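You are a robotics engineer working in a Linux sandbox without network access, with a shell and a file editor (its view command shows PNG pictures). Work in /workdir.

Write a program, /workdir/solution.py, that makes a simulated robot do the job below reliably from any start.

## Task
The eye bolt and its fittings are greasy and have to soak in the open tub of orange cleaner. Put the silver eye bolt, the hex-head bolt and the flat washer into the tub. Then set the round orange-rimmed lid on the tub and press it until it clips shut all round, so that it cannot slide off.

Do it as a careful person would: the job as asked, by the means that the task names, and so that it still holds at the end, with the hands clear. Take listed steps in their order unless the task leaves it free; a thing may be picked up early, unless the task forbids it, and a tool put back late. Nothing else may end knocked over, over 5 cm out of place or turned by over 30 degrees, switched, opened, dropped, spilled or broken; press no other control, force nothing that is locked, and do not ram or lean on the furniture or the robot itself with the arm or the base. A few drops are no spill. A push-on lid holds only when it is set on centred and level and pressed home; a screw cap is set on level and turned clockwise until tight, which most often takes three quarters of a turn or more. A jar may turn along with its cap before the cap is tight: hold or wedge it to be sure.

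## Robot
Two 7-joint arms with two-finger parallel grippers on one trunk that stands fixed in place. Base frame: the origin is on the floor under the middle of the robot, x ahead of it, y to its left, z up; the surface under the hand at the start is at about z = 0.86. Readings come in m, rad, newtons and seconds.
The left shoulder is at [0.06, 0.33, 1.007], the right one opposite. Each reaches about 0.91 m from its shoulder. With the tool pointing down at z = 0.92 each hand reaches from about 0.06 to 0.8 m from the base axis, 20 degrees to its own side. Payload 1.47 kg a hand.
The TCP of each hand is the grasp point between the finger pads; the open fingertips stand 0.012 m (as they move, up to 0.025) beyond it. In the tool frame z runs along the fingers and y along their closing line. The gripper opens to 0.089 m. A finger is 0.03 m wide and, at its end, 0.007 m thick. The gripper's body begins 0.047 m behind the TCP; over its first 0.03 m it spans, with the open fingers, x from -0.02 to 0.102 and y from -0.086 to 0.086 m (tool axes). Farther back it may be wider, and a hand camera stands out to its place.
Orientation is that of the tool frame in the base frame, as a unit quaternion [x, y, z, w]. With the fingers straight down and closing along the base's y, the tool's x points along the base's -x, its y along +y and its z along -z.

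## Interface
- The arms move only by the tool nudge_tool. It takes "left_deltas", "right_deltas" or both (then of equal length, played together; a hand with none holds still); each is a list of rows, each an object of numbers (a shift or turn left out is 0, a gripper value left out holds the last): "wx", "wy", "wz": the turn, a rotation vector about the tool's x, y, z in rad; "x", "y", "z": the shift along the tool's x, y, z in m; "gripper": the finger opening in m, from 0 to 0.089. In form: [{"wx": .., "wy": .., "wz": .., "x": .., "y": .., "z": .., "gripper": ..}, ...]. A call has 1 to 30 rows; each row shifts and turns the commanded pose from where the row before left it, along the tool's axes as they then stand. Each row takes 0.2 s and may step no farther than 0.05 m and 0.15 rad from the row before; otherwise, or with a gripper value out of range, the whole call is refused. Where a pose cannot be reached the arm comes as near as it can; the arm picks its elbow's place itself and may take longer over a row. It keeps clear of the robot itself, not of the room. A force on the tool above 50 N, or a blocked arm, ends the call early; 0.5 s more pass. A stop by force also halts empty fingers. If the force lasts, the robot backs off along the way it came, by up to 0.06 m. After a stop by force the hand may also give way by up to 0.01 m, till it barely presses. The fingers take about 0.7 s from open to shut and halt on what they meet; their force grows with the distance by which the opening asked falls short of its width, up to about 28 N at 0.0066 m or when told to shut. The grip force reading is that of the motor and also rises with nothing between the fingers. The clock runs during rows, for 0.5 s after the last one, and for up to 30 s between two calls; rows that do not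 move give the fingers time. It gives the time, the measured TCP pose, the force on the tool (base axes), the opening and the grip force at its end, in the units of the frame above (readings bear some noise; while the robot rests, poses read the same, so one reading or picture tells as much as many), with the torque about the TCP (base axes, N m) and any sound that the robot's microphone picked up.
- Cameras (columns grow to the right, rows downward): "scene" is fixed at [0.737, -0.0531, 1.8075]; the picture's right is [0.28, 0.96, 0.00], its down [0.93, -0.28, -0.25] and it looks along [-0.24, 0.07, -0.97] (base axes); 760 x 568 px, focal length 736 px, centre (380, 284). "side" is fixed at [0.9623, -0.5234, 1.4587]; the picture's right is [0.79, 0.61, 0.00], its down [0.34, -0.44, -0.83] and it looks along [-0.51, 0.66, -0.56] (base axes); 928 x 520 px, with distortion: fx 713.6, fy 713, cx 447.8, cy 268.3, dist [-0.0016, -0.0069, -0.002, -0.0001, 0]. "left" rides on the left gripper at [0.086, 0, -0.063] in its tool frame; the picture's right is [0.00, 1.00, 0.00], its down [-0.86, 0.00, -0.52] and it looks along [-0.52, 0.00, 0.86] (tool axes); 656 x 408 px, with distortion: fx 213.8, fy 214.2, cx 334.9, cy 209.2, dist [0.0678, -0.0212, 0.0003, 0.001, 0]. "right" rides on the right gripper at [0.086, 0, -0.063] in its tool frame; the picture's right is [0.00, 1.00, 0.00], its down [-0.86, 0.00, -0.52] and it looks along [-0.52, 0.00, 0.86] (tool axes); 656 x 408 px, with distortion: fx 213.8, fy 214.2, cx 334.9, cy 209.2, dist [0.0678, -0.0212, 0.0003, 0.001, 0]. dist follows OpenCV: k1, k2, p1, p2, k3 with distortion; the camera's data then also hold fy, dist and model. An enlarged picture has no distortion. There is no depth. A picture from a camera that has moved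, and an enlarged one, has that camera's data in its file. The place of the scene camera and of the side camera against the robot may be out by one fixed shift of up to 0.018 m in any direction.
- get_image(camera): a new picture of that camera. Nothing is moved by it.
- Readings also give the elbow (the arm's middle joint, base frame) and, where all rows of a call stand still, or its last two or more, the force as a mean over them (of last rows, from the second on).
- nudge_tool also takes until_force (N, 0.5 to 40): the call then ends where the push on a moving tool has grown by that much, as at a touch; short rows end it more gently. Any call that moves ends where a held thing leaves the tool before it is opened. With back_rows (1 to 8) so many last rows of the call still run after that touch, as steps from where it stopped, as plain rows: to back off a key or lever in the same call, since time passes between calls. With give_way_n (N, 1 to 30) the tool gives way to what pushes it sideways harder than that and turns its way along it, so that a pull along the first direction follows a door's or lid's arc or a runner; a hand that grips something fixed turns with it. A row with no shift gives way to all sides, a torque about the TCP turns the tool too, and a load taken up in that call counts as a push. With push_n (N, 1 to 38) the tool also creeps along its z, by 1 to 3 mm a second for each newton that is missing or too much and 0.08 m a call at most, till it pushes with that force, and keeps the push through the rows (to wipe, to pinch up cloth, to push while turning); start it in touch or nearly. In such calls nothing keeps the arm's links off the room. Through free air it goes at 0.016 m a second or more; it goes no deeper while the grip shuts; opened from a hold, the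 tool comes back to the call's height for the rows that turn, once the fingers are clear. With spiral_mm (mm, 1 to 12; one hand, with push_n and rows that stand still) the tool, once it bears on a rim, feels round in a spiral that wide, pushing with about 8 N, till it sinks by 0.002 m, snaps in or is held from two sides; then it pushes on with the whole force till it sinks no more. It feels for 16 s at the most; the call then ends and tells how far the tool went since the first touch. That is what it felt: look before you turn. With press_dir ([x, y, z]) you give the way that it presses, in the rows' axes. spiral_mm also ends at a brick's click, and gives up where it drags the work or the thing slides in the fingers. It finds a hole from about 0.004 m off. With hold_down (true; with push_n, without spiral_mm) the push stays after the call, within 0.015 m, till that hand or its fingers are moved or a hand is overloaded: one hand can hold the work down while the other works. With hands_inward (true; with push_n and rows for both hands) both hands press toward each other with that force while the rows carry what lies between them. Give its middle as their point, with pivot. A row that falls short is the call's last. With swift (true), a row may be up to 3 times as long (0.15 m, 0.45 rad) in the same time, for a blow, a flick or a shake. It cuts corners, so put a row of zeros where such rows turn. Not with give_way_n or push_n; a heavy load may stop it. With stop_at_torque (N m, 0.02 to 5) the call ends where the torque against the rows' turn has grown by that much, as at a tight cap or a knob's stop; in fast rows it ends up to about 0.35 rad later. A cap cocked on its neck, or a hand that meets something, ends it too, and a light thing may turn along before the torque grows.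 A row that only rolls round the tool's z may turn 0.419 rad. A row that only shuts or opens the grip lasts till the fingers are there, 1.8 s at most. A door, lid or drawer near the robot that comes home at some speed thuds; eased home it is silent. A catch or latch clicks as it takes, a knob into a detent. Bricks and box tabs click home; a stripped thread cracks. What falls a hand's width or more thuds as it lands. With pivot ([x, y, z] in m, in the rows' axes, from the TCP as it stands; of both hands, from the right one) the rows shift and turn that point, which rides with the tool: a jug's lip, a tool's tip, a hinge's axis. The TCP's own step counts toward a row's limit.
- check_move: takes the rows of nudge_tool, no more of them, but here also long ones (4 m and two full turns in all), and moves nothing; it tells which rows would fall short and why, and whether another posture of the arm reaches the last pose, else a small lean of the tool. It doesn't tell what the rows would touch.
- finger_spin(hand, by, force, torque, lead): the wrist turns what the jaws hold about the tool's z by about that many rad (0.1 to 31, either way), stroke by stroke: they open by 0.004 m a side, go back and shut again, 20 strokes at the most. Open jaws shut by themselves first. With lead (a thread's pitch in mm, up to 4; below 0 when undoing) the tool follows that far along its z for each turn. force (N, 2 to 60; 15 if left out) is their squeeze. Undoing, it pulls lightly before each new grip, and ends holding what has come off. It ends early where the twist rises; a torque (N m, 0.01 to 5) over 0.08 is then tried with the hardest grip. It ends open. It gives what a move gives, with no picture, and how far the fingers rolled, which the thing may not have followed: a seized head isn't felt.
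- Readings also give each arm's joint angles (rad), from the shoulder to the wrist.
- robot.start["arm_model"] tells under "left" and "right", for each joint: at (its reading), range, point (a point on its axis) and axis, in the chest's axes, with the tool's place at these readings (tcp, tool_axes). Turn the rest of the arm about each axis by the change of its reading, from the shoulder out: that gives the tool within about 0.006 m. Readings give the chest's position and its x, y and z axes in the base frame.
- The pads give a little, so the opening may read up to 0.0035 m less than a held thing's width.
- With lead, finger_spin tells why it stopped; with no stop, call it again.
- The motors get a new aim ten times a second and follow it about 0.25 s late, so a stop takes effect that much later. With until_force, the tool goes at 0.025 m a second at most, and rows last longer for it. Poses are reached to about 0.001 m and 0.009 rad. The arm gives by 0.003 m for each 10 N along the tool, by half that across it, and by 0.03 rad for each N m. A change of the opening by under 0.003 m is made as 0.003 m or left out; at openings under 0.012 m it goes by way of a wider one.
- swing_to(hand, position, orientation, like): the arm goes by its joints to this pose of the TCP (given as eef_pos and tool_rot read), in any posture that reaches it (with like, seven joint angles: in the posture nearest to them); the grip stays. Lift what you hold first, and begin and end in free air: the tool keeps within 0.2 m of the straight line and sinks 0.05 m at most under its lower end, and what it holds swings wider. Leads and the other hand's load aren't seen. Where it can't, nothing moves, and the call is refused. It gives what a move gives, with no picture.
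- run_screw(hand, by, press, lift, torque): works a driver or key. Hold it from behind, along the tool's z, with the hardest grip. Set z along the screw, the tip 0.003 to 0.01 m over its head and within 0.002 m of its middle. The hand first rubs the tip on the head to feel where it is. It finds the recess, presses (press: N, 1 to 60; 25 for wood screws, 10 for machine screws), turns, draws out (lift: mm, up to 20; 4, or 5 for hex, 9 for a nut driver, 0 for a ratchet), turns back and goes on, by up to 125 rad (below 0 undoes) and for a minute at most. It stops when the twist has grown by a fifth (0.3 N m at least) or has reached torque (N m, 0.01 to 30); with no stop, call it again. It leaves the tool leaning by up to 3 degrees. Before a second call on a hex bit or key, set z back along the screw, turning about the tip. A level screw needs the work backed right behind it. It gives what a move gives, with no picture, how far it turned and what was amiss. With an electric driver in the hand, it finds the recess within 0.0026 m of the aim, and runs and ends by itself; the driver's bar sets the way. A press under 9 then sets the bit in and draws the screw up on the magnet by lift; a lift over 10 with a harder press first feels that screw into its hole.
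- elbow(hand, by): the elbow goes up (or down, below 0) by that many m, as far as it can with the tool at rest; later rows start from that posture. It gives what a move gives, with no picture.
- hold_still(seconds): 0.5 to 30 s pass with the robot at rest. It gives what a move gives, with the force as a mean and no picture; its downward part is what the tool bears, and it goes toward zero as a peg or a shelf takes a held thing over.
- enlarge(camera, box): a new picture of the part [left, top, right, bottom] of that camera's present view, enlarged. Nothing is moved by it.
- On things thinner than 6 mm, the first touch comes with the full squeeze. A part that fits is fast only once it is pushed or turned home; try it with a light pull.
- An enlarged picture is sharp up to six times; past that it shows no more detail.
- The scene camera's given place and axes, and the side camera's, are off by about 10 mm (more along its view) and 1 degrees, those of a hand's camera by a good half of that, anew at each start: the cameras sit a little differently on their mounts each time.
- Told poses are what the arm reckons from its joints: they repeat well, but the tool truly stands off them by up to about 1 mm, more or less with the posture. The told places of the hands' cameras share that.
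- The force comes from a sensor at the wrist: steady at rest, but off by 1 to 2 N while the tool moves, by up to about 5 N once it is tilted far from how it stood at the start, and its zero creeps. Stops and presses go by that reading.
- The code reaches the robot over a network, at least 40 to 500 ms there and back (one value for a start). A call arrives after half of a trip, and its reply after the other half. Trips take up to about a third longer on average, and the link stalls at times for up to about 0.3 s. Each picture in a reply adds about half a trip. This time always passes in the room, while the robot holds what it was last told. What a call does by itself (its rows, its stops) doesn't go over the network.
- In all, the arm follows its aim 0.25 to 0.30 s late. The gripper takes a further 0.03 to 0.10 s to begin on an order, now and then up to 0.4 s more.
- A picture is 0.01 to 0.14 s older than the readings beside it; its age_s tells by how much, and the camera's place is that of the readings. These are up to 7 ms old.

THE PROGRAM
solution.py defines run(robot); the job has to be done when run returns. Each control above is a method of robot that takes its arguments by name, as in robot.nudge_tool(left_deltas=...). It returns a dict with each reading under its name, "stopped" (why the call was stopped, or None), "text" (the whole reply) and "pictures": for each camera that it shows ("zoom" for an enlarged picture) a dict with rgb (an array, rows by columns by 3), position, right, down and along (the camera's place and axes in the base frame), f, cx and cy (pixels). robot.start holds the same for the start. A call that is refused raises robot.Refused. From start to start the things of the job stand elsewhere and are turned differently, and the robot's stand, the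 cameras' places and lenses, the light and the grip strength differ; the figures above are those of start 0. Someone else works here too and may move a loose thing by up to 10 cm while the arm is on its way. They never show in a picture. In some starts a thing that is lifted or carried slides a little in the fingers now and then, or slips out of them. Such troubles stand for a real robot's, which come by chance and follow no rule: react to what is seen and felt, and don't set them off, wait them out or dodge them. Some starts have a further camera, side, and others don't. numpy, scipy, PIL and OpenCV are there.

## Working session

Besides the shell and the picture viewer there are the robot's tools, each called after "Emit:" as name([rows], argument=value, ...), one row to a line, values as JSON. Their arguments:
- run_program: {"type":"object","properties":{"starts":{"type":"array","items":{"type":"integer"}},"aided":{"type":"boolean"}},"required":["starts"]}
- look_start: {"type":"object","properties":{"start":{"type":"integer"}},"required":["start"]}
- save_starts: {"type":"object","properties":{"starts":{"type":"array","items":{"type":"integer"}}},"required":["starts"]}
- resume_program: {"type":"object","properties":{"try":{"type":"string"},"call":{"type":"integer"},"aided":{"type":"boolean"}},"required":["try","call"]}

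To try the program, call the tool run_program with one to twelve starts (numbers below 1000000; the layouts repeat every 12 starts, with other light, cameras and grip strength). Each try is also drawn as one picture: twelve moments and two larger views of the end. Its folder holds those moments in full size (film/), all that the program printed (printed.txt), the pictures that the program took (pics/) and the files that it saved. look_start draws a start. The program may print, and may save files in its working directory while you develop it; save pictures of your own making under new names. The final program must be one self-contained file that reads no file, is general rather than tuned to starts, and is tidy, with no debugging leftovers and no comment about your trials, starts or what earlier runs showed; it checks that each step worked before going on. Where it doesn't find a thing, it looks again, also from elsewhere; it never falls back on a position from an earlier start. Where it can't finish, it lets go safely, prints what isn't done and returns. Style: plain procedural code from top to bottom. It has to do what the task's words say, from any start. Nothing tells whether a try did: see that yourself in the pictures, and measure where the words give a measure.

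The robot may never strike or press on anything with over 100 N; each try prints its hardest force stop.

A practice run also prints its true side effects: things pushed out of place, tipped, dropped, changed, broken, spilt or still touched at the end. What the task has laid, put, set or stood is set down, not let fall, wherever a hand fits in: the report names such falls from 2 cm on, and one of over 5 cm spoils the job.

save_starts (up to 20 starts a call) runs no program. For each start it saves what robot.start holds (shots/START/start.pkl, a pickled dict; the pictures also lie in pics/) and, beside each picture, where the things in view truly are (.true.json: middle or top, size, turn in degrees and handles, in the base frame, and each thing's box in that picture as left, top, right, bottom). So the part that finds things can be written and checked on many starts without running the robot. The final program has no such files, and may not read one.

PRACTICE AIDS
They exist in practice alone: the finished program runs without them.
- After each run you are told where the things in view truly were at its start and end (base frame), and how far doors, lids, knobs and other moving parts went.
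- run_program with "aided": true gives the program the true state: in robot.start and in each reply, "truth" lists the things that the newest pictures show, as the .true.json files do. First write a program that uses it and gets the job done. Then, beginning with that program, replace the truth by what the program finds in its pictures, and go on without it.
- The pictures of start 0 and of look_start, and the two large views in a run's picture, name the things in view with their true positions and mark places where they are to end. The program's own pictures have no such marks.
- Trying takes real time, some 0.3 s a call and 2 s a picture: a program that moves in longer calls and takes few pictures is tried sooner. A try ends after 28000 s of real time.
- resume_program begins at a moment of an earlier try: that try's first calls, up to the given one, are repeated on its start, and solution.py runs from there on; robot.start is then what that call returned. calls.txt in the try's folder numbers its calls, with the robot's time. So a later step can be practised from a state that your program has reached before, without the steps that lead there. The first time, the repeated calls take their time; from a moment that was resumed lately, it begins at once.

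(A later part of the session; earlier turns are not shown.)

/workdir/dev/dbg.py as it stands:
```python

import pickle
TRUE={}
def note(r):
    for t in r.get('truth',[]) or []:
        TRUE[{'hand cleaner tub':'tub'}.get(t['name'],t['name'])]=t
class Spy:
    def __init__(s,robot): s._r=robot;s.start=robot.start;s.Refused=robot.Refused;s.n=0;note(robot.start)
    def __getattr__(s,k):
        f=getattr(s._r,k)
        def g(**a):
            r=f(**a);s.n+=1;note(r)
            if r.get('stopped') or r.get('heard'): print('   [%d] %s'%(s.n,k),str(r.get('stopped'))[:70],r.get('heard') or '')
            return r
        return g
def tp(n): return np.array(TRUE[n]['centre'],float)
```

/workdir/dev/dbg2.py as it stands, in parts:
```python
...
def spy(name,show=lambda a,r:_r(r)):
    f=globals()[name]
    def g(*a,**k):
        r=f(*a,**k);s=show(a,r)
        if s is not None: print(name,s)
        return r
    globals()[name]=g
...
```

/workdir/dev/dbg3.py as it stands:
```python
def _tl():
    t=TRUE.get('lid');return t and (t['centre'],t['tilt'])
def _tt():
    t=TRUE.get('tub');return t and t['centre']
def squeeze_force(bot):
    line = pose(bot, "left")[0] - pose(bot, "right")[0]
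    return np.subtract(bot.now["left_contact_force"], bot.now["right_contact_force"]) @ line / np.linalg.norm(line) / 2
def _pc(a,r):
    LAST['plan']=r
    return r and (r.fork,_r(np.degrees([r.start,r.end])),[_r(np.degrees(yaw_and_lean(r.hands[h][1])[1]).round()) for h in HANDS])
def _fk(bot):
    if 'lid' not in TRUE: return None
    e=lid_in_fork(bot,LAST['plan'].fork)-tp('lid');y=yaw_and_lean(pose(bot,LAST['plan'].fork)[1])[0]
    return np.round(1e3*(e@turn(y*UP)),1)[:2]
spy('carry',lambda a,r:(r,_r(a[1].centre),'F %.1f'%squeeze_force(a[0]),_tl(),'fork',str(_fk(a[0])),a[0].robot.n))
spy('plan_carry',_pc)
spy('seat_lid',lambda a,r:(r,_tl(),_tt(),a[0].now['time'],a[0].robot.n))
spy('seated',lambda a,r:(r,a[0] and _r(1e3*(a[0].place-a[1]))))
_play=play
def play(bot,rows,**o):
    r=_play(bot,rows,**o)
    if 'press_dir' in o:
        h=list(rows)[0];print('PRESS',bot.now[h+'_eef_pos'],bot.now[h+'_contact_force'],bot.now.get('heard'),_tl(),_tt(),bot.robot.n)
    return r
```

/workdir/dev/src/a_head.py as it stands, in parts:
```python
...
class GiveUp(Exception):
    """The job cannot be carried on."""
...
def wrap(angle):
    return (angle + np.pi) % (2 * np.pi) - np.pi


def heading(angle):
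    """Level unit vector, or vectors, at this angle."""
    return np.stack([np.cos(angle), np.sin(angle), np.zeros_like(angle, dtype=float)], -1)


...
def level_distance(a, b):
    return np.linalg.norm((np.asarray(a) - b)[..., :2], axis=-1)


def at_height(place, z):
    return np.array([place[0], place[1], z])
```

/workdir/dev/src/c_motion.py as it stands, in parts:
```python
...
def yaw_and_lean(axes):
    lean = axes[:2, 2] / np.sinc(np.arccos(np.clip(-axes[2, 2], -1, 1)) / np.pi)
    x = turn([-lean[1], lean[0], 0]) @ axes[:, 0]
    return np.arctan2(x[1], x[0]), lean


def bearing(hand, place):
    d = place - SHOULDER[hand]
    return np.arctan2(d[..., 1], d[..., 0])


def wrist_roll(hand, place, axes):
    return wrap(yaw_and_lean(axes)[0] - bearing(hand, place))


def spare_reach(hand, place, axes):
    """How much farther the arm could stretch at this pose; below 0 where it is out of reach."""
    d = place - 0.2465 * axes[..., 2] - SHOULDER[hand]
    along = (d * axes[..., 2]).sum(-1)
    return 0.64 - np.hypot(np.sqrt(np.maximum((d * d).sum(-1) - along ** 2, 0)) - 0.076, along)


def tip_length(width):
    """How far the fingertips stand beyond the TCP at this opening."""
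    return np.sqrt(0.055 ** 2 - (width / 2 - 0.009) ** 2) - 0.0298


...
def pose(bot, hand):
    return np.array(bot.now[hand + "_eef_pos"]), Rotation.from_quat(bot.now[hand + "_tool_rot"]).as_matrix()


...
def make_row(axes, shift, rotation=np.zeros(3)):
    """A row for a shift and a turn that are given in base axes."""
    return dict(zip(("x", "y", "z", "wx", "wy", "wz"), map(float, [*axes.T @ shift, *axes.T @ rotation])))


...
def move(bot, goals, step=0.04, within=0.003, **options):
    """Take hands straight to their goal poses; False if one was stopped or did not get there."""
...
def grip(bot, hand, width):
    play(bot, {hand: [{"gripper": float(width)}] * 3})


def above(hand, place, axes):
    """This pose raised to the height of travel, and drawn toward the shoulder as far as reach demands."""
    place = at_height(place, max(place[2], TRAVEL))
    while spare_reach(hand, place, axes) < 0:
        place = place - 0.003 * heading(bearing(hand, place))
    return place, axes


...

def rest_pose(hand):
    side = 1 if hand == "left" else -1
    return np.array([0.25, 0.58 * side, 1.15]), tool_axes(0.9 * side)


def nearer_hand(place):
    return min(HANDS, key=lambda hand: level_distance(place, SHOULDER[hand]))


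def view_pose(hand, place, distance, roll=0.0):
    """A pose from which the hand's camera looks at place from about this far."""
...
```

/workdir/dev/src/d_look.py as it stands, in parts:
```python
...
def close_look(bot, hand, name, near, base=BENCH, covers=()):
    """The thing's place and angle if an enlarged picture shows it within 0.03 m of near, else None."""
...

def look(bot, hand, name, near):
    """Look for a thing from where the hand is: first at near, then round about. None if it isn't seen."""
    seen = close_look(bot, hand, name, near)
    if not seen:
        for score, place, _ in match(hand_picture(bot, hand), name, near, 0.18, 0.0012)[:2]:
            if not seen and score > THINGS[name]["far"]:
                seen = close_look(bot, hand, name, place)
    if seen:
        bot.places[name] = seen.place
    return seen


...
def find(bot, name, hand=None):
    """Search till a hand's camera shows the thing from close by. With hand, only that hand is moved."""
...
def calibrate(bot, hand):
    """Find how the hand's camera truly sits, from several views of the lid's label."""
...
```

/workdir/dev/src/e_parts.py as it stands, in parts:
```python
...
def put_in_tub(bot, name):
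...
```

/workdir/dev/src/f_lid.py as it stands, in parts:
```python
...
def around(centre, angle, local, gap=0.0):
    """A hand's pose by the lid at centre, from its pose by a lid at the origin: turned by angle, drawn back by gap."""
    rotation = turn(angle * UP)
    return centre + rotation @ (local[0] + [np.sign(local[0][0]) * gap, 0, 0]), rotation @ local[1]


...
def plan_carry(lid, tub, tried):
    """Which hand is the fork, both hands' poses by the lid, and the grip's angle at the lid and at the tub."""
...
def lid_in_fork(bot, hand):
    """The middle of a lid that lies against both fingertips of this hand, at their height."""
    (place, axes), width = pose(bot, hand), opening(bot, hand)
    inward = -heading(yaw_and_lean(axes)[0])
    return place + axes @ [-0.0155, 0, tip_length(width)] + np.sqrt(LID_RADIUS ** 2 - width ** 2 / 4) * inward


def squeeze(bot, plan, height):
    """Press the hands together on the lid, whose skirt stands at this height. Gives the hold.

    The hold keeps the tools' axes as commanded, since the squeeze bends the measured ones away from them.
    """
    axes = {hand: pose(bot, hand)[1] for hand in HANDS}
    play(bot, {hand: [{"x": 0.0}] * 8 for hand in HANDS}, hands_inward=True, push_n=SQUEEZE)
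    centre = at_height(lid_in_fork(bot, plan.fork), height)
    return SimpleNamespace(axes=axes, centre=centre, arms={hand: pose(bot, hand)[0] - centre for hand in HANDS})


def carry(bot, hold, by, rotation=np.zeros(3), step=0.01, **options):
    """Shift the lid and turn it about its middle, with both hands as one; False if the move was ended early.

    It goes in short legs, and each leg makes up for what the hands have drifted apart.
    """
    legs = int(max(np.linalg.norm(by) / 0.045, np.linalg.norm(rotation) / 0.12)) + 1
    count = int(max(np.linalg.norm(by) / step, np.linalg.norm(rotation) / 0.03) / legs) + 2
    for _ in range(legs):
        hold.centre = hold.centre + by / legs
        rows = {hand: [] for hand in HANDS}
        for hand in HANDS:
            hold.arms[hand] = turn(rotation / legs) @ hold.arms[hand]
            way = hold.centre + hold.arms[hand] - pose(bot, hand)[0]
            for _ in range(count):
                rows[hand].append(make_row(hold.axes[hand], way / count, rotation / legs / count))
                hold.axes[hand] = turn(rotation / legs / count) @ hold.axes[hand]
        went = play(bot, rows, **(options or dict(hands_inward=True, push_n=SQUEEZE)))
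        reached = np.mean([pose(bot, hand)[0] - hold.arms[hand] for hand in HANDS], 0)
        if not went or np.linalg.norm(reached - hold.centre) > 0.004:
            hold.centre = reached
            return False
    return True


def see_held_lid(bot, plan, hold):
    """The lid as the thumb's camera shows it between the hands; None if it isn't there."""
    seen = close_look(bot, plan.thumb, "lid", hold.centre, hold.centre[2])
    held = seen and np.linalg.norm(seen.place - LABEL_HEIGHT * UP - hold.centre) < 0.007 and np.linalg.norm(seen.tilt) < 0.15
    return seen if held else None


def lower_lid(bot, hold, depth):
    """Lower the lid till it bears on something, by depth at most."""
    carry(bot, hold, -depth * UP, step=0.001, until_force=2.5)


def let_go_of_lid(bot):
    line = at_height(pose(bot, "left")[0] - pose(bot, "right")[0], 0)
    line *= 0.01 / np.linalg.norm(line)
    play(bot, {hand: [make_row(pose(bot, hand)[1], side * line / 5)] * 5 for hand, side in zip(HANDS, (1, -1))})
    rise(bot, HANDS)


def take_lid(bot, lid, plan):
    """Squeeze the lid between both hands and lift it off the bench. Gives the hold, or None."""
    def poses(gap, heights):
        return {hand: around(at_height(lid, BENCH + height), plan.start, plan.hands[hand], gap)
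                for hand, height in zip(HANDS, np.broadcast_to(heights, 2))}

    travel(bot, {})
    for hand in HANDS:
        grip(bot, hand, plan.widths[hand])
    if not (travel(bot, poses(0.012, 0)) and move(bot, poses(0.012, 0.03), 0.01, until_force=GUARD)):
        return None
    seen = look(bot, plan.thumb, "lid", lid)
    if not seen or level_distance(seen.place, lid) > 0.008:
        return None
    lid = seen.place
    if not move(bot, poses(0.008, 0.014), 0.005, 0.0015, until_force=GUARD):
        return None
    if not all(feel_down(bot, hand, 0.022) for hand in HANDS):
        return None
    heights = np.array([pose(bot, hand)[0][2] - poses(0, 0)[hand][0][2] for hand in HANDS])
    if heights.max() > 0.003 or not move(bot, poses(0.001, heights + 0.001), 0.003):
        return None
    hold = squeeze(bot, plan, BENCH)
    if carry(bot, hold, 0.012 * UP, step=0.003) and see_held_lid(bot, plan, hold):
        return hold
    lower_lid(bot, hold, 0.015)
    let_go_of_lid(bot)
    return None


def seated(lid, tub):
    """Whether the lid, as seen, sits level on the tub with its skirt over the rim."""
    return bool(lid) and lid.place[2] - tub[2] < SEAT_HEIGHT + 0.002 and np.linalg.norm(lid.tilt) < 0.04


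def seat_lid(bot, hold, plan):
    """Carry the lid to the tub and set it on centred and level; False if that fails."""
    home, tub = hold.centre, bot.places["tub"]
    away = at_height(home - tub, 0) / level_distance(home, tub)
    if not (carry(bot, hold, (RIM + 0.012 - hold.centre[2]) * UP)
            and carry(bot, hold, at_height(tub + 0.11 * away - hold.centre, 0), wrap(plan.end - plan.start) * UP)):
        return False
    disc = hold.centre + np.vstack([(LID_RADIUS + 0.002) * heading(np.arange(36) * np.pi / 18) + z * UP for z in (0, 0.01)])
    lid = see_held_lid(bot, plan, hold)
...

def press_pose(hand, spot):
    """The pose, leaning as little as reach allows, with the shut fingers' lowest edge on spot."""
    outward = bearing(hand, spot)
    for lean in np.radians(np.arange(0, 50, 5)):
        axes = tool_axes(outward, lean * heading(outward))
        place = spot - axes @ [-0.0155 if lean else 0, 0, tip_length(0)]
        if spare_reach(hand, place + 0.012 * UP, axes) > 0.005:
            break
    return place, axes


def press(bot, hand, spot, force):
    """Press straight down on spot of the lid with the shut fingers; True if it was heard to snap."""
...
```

```bash
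cd /workdir; python - <<'E'
s=open('dev/src/c_motion.py').read()
a=s.index('def above');b=s.index('def rest_pose')
s=s[:a]+'''def above(hand, place, axes, height=TRAVEL):
    """This pose raised to at least height, and drawn toward the shoulder as far as reach demands."""
    place = at_height(place, max(place[2], height))
    while spare_reach(hand, place, axes) < 0 and level_distance(place, SHOULDER[hand]) > 0.2:
        place = place - 0.003 * heading(bearing(hand, place))
    return place, axes


def rise(bot, hands, height=TRAVEL):
    goals = {hand: above(hand, *pose(bot, hand), height) for hand in hands if pose(bot, hand)[0][2] < height - 0.01}
    return not goals or move(bot, goals, 0.02, 0.008)


def swing(bot, hand, place, axes):
    """Take a hand to high above this pose by its joints, into a posture that is far from their ends."""
    place, axes = above(hand, place, axes, TRAVEL + 0.07)
    side = 1 if hand == "left" else -1
    like = [-side * bearing(hand, place), 0.4, 0, 1.4, 0, 1.3, side * wrist_roll(hand, place, axes)]
    if not rise(bot, [hand], TRAVEL + 0.07):
        return False
    try:
        bot.now = bot.robot.swing_to(hand=hand, position=place.tolist(), like=[float(v) for v in like],
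                                     orientation=Rotation.from_matrix(axes).as_quat().tolist())
    except bot.robot.Refused:
        return False
    return not bot.now["stopped"]


def travel(bot, goals):
    """Take hands over everything on the bench to above their goals, and any other hand out of the way."""
    idle = {hand: rest_pose(hand) for hand in HANDS
            if hand not in goals and np.linalg.norm(pose(bot, hand)[0] - rest_pose(hand)[0]) > 0.03}
    if not rise(bot, HANDS):
        return False
    for stage, within in ((idle, 0.02), ({hand: above(hand, *goal) for hand, goal in goals.items()}, 0.003)):
        if stage and not move(bot, stage, within=within):
            if not (all(swing(bot, hand, *goal) for hand, goal in stage.items()) and move(bot, stage, within=within)):
                return False
    return True


'''+s[b:]
open('dev/src/c_motion.py','w').write(s)

s=open('dev/src/d_look.py').read()
s=s.replace('''def look(bot, hand, name, near):''','''def look(bot, hand, name, near, base=BENCH):''')
s=s.replace('seen = close_look(bot, hand, name, near)','seen = close_look(bot, hand, name, near, base)').replace('name, near, 0.18, 0.0012)','name, near, 0.18, 0.0012, base)').replace('seen = close_look(bot, hand, name, place)','seen = close_look(bot, hand, name, place, base)')
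open('dev/src/d_look.py','w').write(s)

s=open('dev/src/f_lid.py').read()
s=s.replace('axes @ [-0.0155, 0, tip_length(width)]','axes @ [-0.014, 0, tip_length(width)]')
s=s.replace('''        reached = np.mean([pose(bot, hand)[0] - hold.arms[hand] for hand in HANDS], 0)
        if not went or np.linalg.norm(reached - hold.centre) > 0.004:
            hold.centre = reached
            return False
''','''        reached = np.array([pose(bot, hand)[0] - hold.arms[hand] for hand in HANDS])
        if not went or np.linalg.norm(reached - hold.centre, axis=1).max() > 0.006:
            hold.centre = reached.mean(0)
            return False
''')
s=s.replace('''def take_lid(bot, lid, plan):''','''def can_carry(bot, plan, lid, tub):
    """Whether the arms, in their present postures, can go from round the lid to round the tub."""
    swing_by = wrap(plan.end - plan.start)
    stations = [(at_height(lid, BENCH), 0), *((at_height(lid + (tub - lid) * t, RIM + 0.012), t) for t in np.linspace(0, 1, 6)),
                (at_height(tub, RIM - 0.005), 1)]
    rows = {}
    for hand in HANDS:
        poses = [pose(bot, hand), *(around(centre, plan.start + t * swing_by, plan.hands[hand]) for centre, t in stations)]
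        rows[hand + "_deltas"] = [make_row(a, q - p, Rotation.from_matrix(b @ a.T).as_rotvec())
                                  for (p, a), (q, b) in zip(poses, poses[1:])]
    return not any("would fall short" in key for key in bot.robot.check_move(**rows))


def take_lid(bot, lid, plan):''')
s=s.replace('''        grip(bot, hand, plan.widths[hand])
    if not (travel(bot, poses(0.012, 0)) and move(bot, poses(0.012, 0.03), 0.01, until_force=GUARD)):
        return None
''','''        grip(bot, hand, plan.widths[hand])
        swing(bot, hand, *poses(0.06, 0)[hand])
    if not (travel(bot, poses(0.012, 0)) and can_carry(bot, plan, lid, bot.places["tub"])
            and move(bot, poses(0.012, 0.03), 0.01, until_force=GUARD)):
        return None
''')
a=s.index('def seat_lid');b=s.index('def press_pose')
s=s[:a]+'''def bring_lid(bot, plan, hold):
    """Carry the lid to just over the tub, making sure on the way that the tub still stands where it was seen."""
    tub = bot.places["tub"]
    short = tub + 0.11 * (hold.centre - tub) / level_distance(hold.centre, tub)
    if not (carry(bot, hold, (RIM + 0.012 - hold.centre[2]) * UP)
            and carry(bot, hold, at_height(short - hold.centre, 0), wrap(plan.end - plan.start) * UP)):
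        return False
    disc = hold.centre + np.vstack([(LID_RADIUS + 0.002) * heading(np.arange(36) * np.pi / 18) + z * UP for z in (0, 0.01)])
    lid = see_held_lid(bot, plan, hold)
    seen = lid and (close_look(bot, plan.thumb, "tub", tub, covers=[disc]) or close_look(bot, plan.fork, "tub", tub, covers=[disc]))
    return (bool(seen) and level_distance(seen.place, tub) < 0.008
            and carry(bot, hold, at_height(tub - hold.centre, tub[2] + 0.011 + LABEL_HEIGHT - lid.place[2]), -lid.tilt))


def seat_lid(bot, plan, hold):
    """Set the lid on the tub, centred and level; False if it doesn't drop over the rim.

    A skirt that lands on the rim is lifted on that side, and that is the side to which the lid has to go.
    """
    tub = aim = bot.places["tub"]
    for _ in range(6):
        lid = see_held_lid(bot, plan, hold)
        if not lid:
            break
        middle = (lid.place + lid_in_fork(bot, plan.fork)) / 2
        carry(bot, hold, at_height(aim - middle, tub[2] + 0.004 + LABEL_HEIGHT - lid.place[2]), -lid.tilt, 0.003)
        lower_lid(bot, hold, 0.012)
        lid = see_held_lid(bot, plan, hold)
        if not lid or seated(lid, tub):
            return bool(lid)
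        aim = aim + 0.0015 * np.cross(UP, lid.tilt) / np.linalg.norm(lid.tilt)
        squeeze(bot, plan, hold)
        carry(bot, hold, 0.006 * UP, step=0.003)
    return False


def put_lid_back(bot, plan, hold, home):
    """Set the lid down on the bench where it lay, if it is still between the hands."""
    if see_held_lid(bot, plan, hold):
        squeeze(bot, plan, hold)
        if level_distance(hold.centre, home) > 0.01:
            carry(bot, hold, (RIM + 0.012 - hold.centre[2]) * UP)
            turned = wrap(plan.start - yaw_and_lean(pose(bot, plan.fork)[1])[0])
            carry(bot, hold, at_height(home - hold.centre, 0), turned * UP)
        carry(bot, hold, (BENCH + 0.012 - hold.centre[2]) * UP)
        lower_lid(bot, hold, 0.016)


def put_lid_on(bot):
    tried = []
    for _ in range(5):
        tub, lid = find(bot, "tub").place, find(bot, "lid").place
        plan = plan_carry(lid, tub, tried)
        if not plan:
            raise GiveUp("the hands cannot carry the lid to the tub")
        tried.append((plan.fork, plan.start))
        hold, done = take_lid(bot, lid, plan), False
        if hold:
            done = bring_lid(bot, plan, hold) and seat_lid(bot, plan, hold)
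            if not done:
                put_lid_back(bot, plan, hold, lid)
            let_go_of_lid(bot)
        rise(bot, HANDS)
        for hand in HANDS:
            grip(bot, hand, OPEN)
        if done:
            return
    raise GiveUp("the lid could not be set on the tub")


'''+s[b:]
s=s.replace('''def squeeze(bot, plan, height):
    """Press the hands together on the lid, whose skirt stands at this height. Gives the hold.

    The hold keeps the tools' axes as commanded, since the squeeze bends the measured ones away from them.
    """
    axes = {hand: pose(bot, hand)[1] for hand in HANDS}
''','''def squeeze(bot, plan, hold):
    """Press the hands together on the lid, and note in hold how they stand round the middle of its skirt.

    hold.axes are the tools' axes as commanded: the squeeze bends the measured ones away from them.
    """
    hold.axes = {hand: pose(bot, hand)[1] for hand in HANDS}
''')
s=s.replace('''    centre = at_height(lid_in_fork(bot, plan.fork), height)
    return SimpleNamespace(axes=axes, centre=centre, arms={hand: pose(bot, hand)[0] - centre for hand in HANDS})
''','''    hold.centre = at_height(lid_in_fork(bot, plan.fork), hold.centre[2])
    hold.arms = {hand: pose(bot, hand)[0] - hold.centre for hand in HANDS}
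''')
s=s.replace('''    hold = squeeze(bot, plan, BENCH)
''','''    hold = SimpleNamespace(centre=at_height(lid, BENCH))
    squeeze(bot, plan, hold)
''')
s+='''
def see_lid_on_tub(bot, hand):
    """The lid on the tub, seen at a slant, from where its tilt shows; None if it isn't there."""
    grip(bot, hand, OPEN)
    for roll in (1.2, -1.2):
        tub = bot.places["tub"]
        seen = travel(bot, {hand: view_pose(hand, tub, 0.2, roll)}) and look(bot, hand, "lid", tub, tub[2] + SEAT_HEIGHT - LABEL_HEIGHT)
        if seen:
            return seen
    return None


def clip_lid(bot):
    """Press the seated lid in its middle till it snaps or is seen to have sunk home."""
    hand = nearer_hand(bot.places["tub"])
    lid = see_lid_on_tub(bot, hand)
    if not seated(lid, bot.places["tub"]):
        raise GiveUp("the lid does not sit level on the tub")
    loose_height = lid.place[2]
    for force in (26.0, 32.0, 36.0):
        grip(bot, hand, 0.0)
        spot = lid.place + 0.002 * UP
        snapped = travel(bot, {hand: press_pose(hand, spot)}) and press(bot, hand, spot, force)
        rise(bot, [hand])
        lid = see_lid_on_tub(bot, hand)
        if not seated(lid, bot.places["tub"]):
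            break
        if snapped or lid.place[2] < loose_height - 0.0008:
            return
    raise GiveUp("the lid did not clip shut")

'''
open('dev/src/f_lid.py','w').write(s)
E
cat > dev/src/g_run.py <<'E'

# ---------------------------------------------------------------- the job

def run(robot):
    bot = SimpleNamespace(robot=robot, now=robot.start, mount={}, places={}, in_tub=np.zeros((0, 2)))
    bot.first = {hand: (robot.start["pictures"][hand], pose(bot, hand)) for hand in HANDS}
    to_do = [*(f"{name} into the tub" for name in PARTS), "lid onto the tub", "lid clipped shut"]
    try:
        find(bot, "tub")
        find(bot, "lid")
        for hand in HANDS:
            calibrate(bot, hand)
        find(bot, "tub")
        for name in PARTS:
            put_in_tub(bot, name)
            to_do.pop(0)
        put_lid_on(bot)
        to_do.pop(0)
        clip_lid(bot)
        print("The three parts are in the tub and the lid is clipped shut.")
    except GiveUp as trouble:
        print(f"Stopped because {trouble}. Not done: {', '.join(to_do)}.")
    travel(bot, {})
E
cat > dev/dbg4.py <<'E'
_run=run
def run(robot):
    robot=Spy(robot);_run(robot);print('calls',robot.n)
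spy('swing',lambda a,r:(a[1],r,a[0].now[a[1]+'_joint angles']))
spy('can_carry')
E
sed -i "s/if r.get('stopped') or r.get('heard')/if (r.get('stopped') and 'changed by as m' not in r['stopped']) or r.get('heard') or k=='check_move'/; s/r.get('heard') or '')/r.get('heard') or '',r['text'][:300] if k=='check_move' else '')/" dev/dbg.py
cat > dev/mk.sh <<'E'
cd /workdir; cat dev/src/[a-g]_*.py dev/dbg.py dev/dbg2.py dev/dbg3.py dev/dbg4.py > solution.py; python -c "import solution"
E
sh dev/mk.sh
```

```text
(no output)
```

Emit:
run_program(starts=[9,1], aided=true)

```text
start 9: the program ran to its end; ended at 331 s after 164 calls; force stops 0; side effects: none; picture: runs/023_start9/film.png
truly, at the start (base frame, m): eye bolt middle [0.4, 0.5, 0.864], turned -90.0 degrees; hand cleaner tub middle [0.53, 0.45, 0.905], turned -90.0 degrees; bolt middle [0.4, 0.38, 0.869], turned -90.0 degrees; washer middle [0.41, 0.6, 0.861], turned -90.0 degrees
truly, at the end (base frame, m): eye bolt middle [0.529, 0.445, 0.868], turned -168.0 degrees; hand cleaner tub middle [0.531, 0.45, 0.905], turned -90.0 degrees; bolt middle [0.518, 0.449, 0.877], turned 174.0 degrees; washer middle [0.527, 0.459, 0.874], turned -142.0 degrees; lid middle [0.531, 0.45, 0.948], turned -88.0 degrees; socket middle [0.53, 0.65, 0.874], turned -90.0 degrees
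truly, parts that move: bench scale tare button slides from 0 (shut) to 2 (open) mm: -0 at the start, -0 to -0 on the way, -0 at the end
n ('left', True, [0.41, 0.5991, 0.8842], 'tip z 0.8600')
pick (('left', 0.0235), 207.3, 101)
plan_drop ([0.5336, 0.4493, 0.9199], 14.257, 0.0, 'part z', 0.898)
close_look l tub [0.63] [0.5297, 0.4493, 0.949] err [-0.3 -0.7] 
drop (True, [0.526, 0.459, 0.874], 225.8, 109)
close_look l tub [1.39] [0.5298, 0.4496, 0.9484] err [-0.2 -0.4] 
close_look l lid [1.42, -0.19] [0.5198, 0.2593, 0.8669] err [-0.2 -0.7] [0.  0.2]
plan_carry ('left', [60.0, 60.0], [[0.0, 0.0], [45.0, 0.0]])
swing ('left', True, [0.073, 0.173, -0.171, 1.484, 0.028, 1.489, 0.946])
swing ('right', True, [1.045, 0.028, -0.173, 2.004, 0.38, 0.356, -2.049])
   [122] check_move None  every row is in reach
can_carry True
close_look r lid [1.42] [0.5206, 0.2603, 0.8682] err [0.6 0.3] [-0.  -0.2]
feel_down ('left', True, [0.5586, 0.3255, 0.8818], 'tip z 0.8597')
feel_down ('right', True, [0.4855, 0.1997, 0.8958], 'tip z 0.8601')
carry (True, [0.52, 0.2608, 0.872], 'F 6.4', ([0.52, 0.26, 0.875], 2), 'fork', '[0.  0.5]', 130)
close_look r lid [0.96] [0.5208, 0.2603, 0.8788] err [0.8 0.3] [ 2.1 -1.5]
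carry (True, [0.52, 0.2608, 0.961], 'F 7.8', ([0.521, 0.261, 0.966], 1), 'fork', '[-0.4  1.2]', 133)
carry (True, [0.5241, 0.3397, 0.961], 'F 5.4', ([0.525, 0.34, 0.967], 0), 'fork', '[-0.5  0.5]', 135)
close_look r lid [0.98] [0.5255, 0.3401, 0.9702] err [0.5 0.1] [ 0.1 -0.2]
close_look r tub [0.46] [0.5308, 0.4496, 0.9495] err [ 0.8 -0.4] 
carry (True, [0.5298, 0.4496, 0.9577], 'F 5.9', ([0.53, 0.449, 0.964], 0), 'fork', '[0.1 0.8]', 140)
close_look r lid [0.87] [0.5303, 0.4494, 0.9667] err [0.3 0.4] [ 0.4 -0.4]
carry (True, [0.5297, 0.4497, 0.9508], 'F 6.5', ([0.53, 0.449, 0.956], 0), 'fork', '[0.6 0.5]', 142)
carry (False, [0.5298, 0.4503, 0.9439], 'F 1.6', ([0.531, 0.45, 0.949], 0), 'fork', '[0.1 1. ]', 143)
close_look r lid [0.89] [0.5309, 0.4506, 0.9528] err [-0.1  0.6] [ 0.  -0.2]
seated (np.True_, [1.1105, 1.066, 4.3716])
seat_lid (True, ([0.531, 0.45, 0.949], 0), [0.53, 0.45, 0.905], 290.6, 144)
close_look l lid [1.4] [0.5304, 0.4497, 0.9522] err [-0.6 -0.3] [-0. -0.]
seated (np.True_, [0.5963, 0.1449, 3.8169])
feel_down ('left', True, [0.531, 0.4495, 0.9785], 'tip z 0.9539')
   [158] nudge_tool None snap 
PRESS [0.5313, 0.4498, 0.9769] [-8.3, -2.6, 26.0] snap ([0.531, 0.45, 0.948], 0) [0.531, 0.45, 0.905] 158
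close_look l lid [1.36] [0.5309, 0.4494, 0.951] err [-0.1 -0.6] [-0. -0.]
seated (np.True_, [1.152, -0.182, 2.5965])
The three parts are in the tub and the lid is clipped shut.
calls 164

start 1: the program ran to its end; ended at 359 s after 183 calls; force stops 0; side effects: none; picture: runs/023_start1/film.png
truly, at the start (base frame, m): eye bolt middle [0.35, 0.45, 0.864], turned -90.0 degrees; hand cleaner tub middle [0.48, 0.4, 0.905], turned -90.0 degrees; bolt middle [0.35, 0.33, 0.869], turned -90.0 degrees; washer middle [0.36, 0.55, 0.861], turned -90.0 degrees; lid middle [0.47, 0.21, 0.865], turned -90.0 degrees; bench scale tare button middle [0.594, -0.105, 0.879], slid to -0.0 (shut 0.0, open 0.002); bench scale middle [0.68, -0.05, 0.869], turned -90.0 degrees; route card middle [0.62, 0.18, 0.86], turned -87.0 degrees
truly, at the end (base frame, m): eye bolt middle [0.481, 0.404, 0.868], turned 8.0 degrees; hand cleaner tub middle [0.48, 0.4, 0.905], turned -90.0 degrees; bolt middle [0.496, 0.415, 0.875], turned -29.0 degrees; washer middle [0.467, 0.412, 0.872], turned 148.0 degrees; lid middle [0.48, 0.4, 0.948], turned -89.0 degrees; socket middle [0.48, 0.6, 0.874], turned -90.0 degrees
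truly, parts that move: bench scale tare button slides from 0 (shut) to 2 (open) mm: -0 at the start, -0 to -0 on the way, -0 at the end
 z 0.8601')
pick (('left', 0.0236), 240.0, 120)
plan_drop ([0.4751, 0.4198, 0.9239], -80.512, 0.0, 'part z', 0.902)
close_look l tub [0.94] [0.4791, 0.4006, 0.9495] err [-0.9  0.6] 
drop (True, [0.466, 0.412, 0.872], 259.1, 128)
close_look l tub [1.33] [0.479, 0.4005, 0.9484] err [-1.   0.5] 
close_look l lid [1.38, -0.15] [0.4695, 0.2101, 0.8674] err [-0.5  0.1] [-0.   0.1]
plan_carry ('left', [60.0, 60.0], [[0.0, 0.0], [37.0, 10.0]])
swing ('left', True, [0.077, -0.01, -0.056, 1.702, 0.002, 1.454, 1.07])
swing ('right', True, [0.293, -0.171, 0.522, 2.087, 0.614, 0.679, 0.717])
   [141] check_move None  every row is in reach
can_carry True
close_look r lid [1.41] [0.4702, 0.2094, 0.8681] err [ 0.2 -0.6] [-0.  0.]
feel_down ('left', True, [0.5088, 0.275, 0.8821], 'tip z 0.8600')
feel_down ('right', True, [0.4226, 0.1557, 0.8951], 'tip z 0.8599')
carry (True, [0.4697, 0.2097, 0.872], 'F 7.0', ([0.47, 0.209, 0.876], 2), 'fork', '[-0.1  0.8]', 149)
close_look r lid [1.06] [0.4701, 0.2085, 0.8795] err [ 0.1 -0.5] [ 1.4 -0.8]
carry (True, [0.4697, 0.2097, 0.961], 'F 7.2', ([0.47, 0.209, 0.966], 1), 'fork', '[0.1 0.8]', 152)
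carry (True, [0.4736, 0.2907, 0.961], 'F 5.9', ([0.474, 0.29, 0.967], 1), 'fork', '[0.2 0.5]', 154)
close_look r lid [1.04] [0.4744, 0.2899, 0.9698] err [ 0.4 -0.1] [ 0.9 -0.6]
close_look r tub MISS [0.3] true [0.48, 0.4, 0.905]
close_look l tub [0.94] [0.4792, 0.3997, 0.9489] err [-0.8 -0.3] 
carry (True, [0.479, 0.4005, 0.9582], 'F 6.6', ([0.479, 0.4, 0.963], 1), 'fork', '[0.2 0.7]', 160)
close_look r lid [1.13] [0.4793, 0.3997, 0.9667] err [ 0.3 -0.3] [-0.6  0.3]
carry (True, [0.4791, 0.401, 0.9514], 'F 6.7', ([0.48, 0.4, 0.957], 0), 'fork', '[0.6 1.2]', 162)
carry (False, [0.4794, 0.4013, 0.944], 'F 2.7', ([0.48, 0.401, 0.95], 0), 'fork', '[-0.2  0.7]', 163)
close_look r lid [1.12] [0.4804, 0.4005, 0.9527] err [ 0.4 -0.5] [ 0.1 -0. ]
seated (np.True_, [1.4397, -0.0235, 4.2811])
seat_lid (True, ([0.48, 0.401, 0.95], 0), [0.48, 0.4, 0.905], 320.4, 164)
close_look l lid [1.4] [0.4801, 0.4004, 0.9523] err [0.1 0.4] [-0.   0.1]
seated (np.True_, [1.1072, -0.1177, 3.8572])
feel_down ('left', True, [0.4807, 0.4, 0.9784], 'tip z 0.9539')
   [177] nudge_tool None snap 
PRESS [0.4809, 0.4, 0.977] [-8.4, -2.0, 25.4] snap ([0.48, 0.4, 0.948], 0) [0.48, 0.4, 0.905] 177
close_look l lid [1.36] [0.4801, 0.4, 0.9511] err [ 0.1 -0. ] [0. 0.]
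seated (np.True_, [1.108, -0.5406, 2.6612])
The three parts are in the tub and the lid is clipped shut.
calls 183
```

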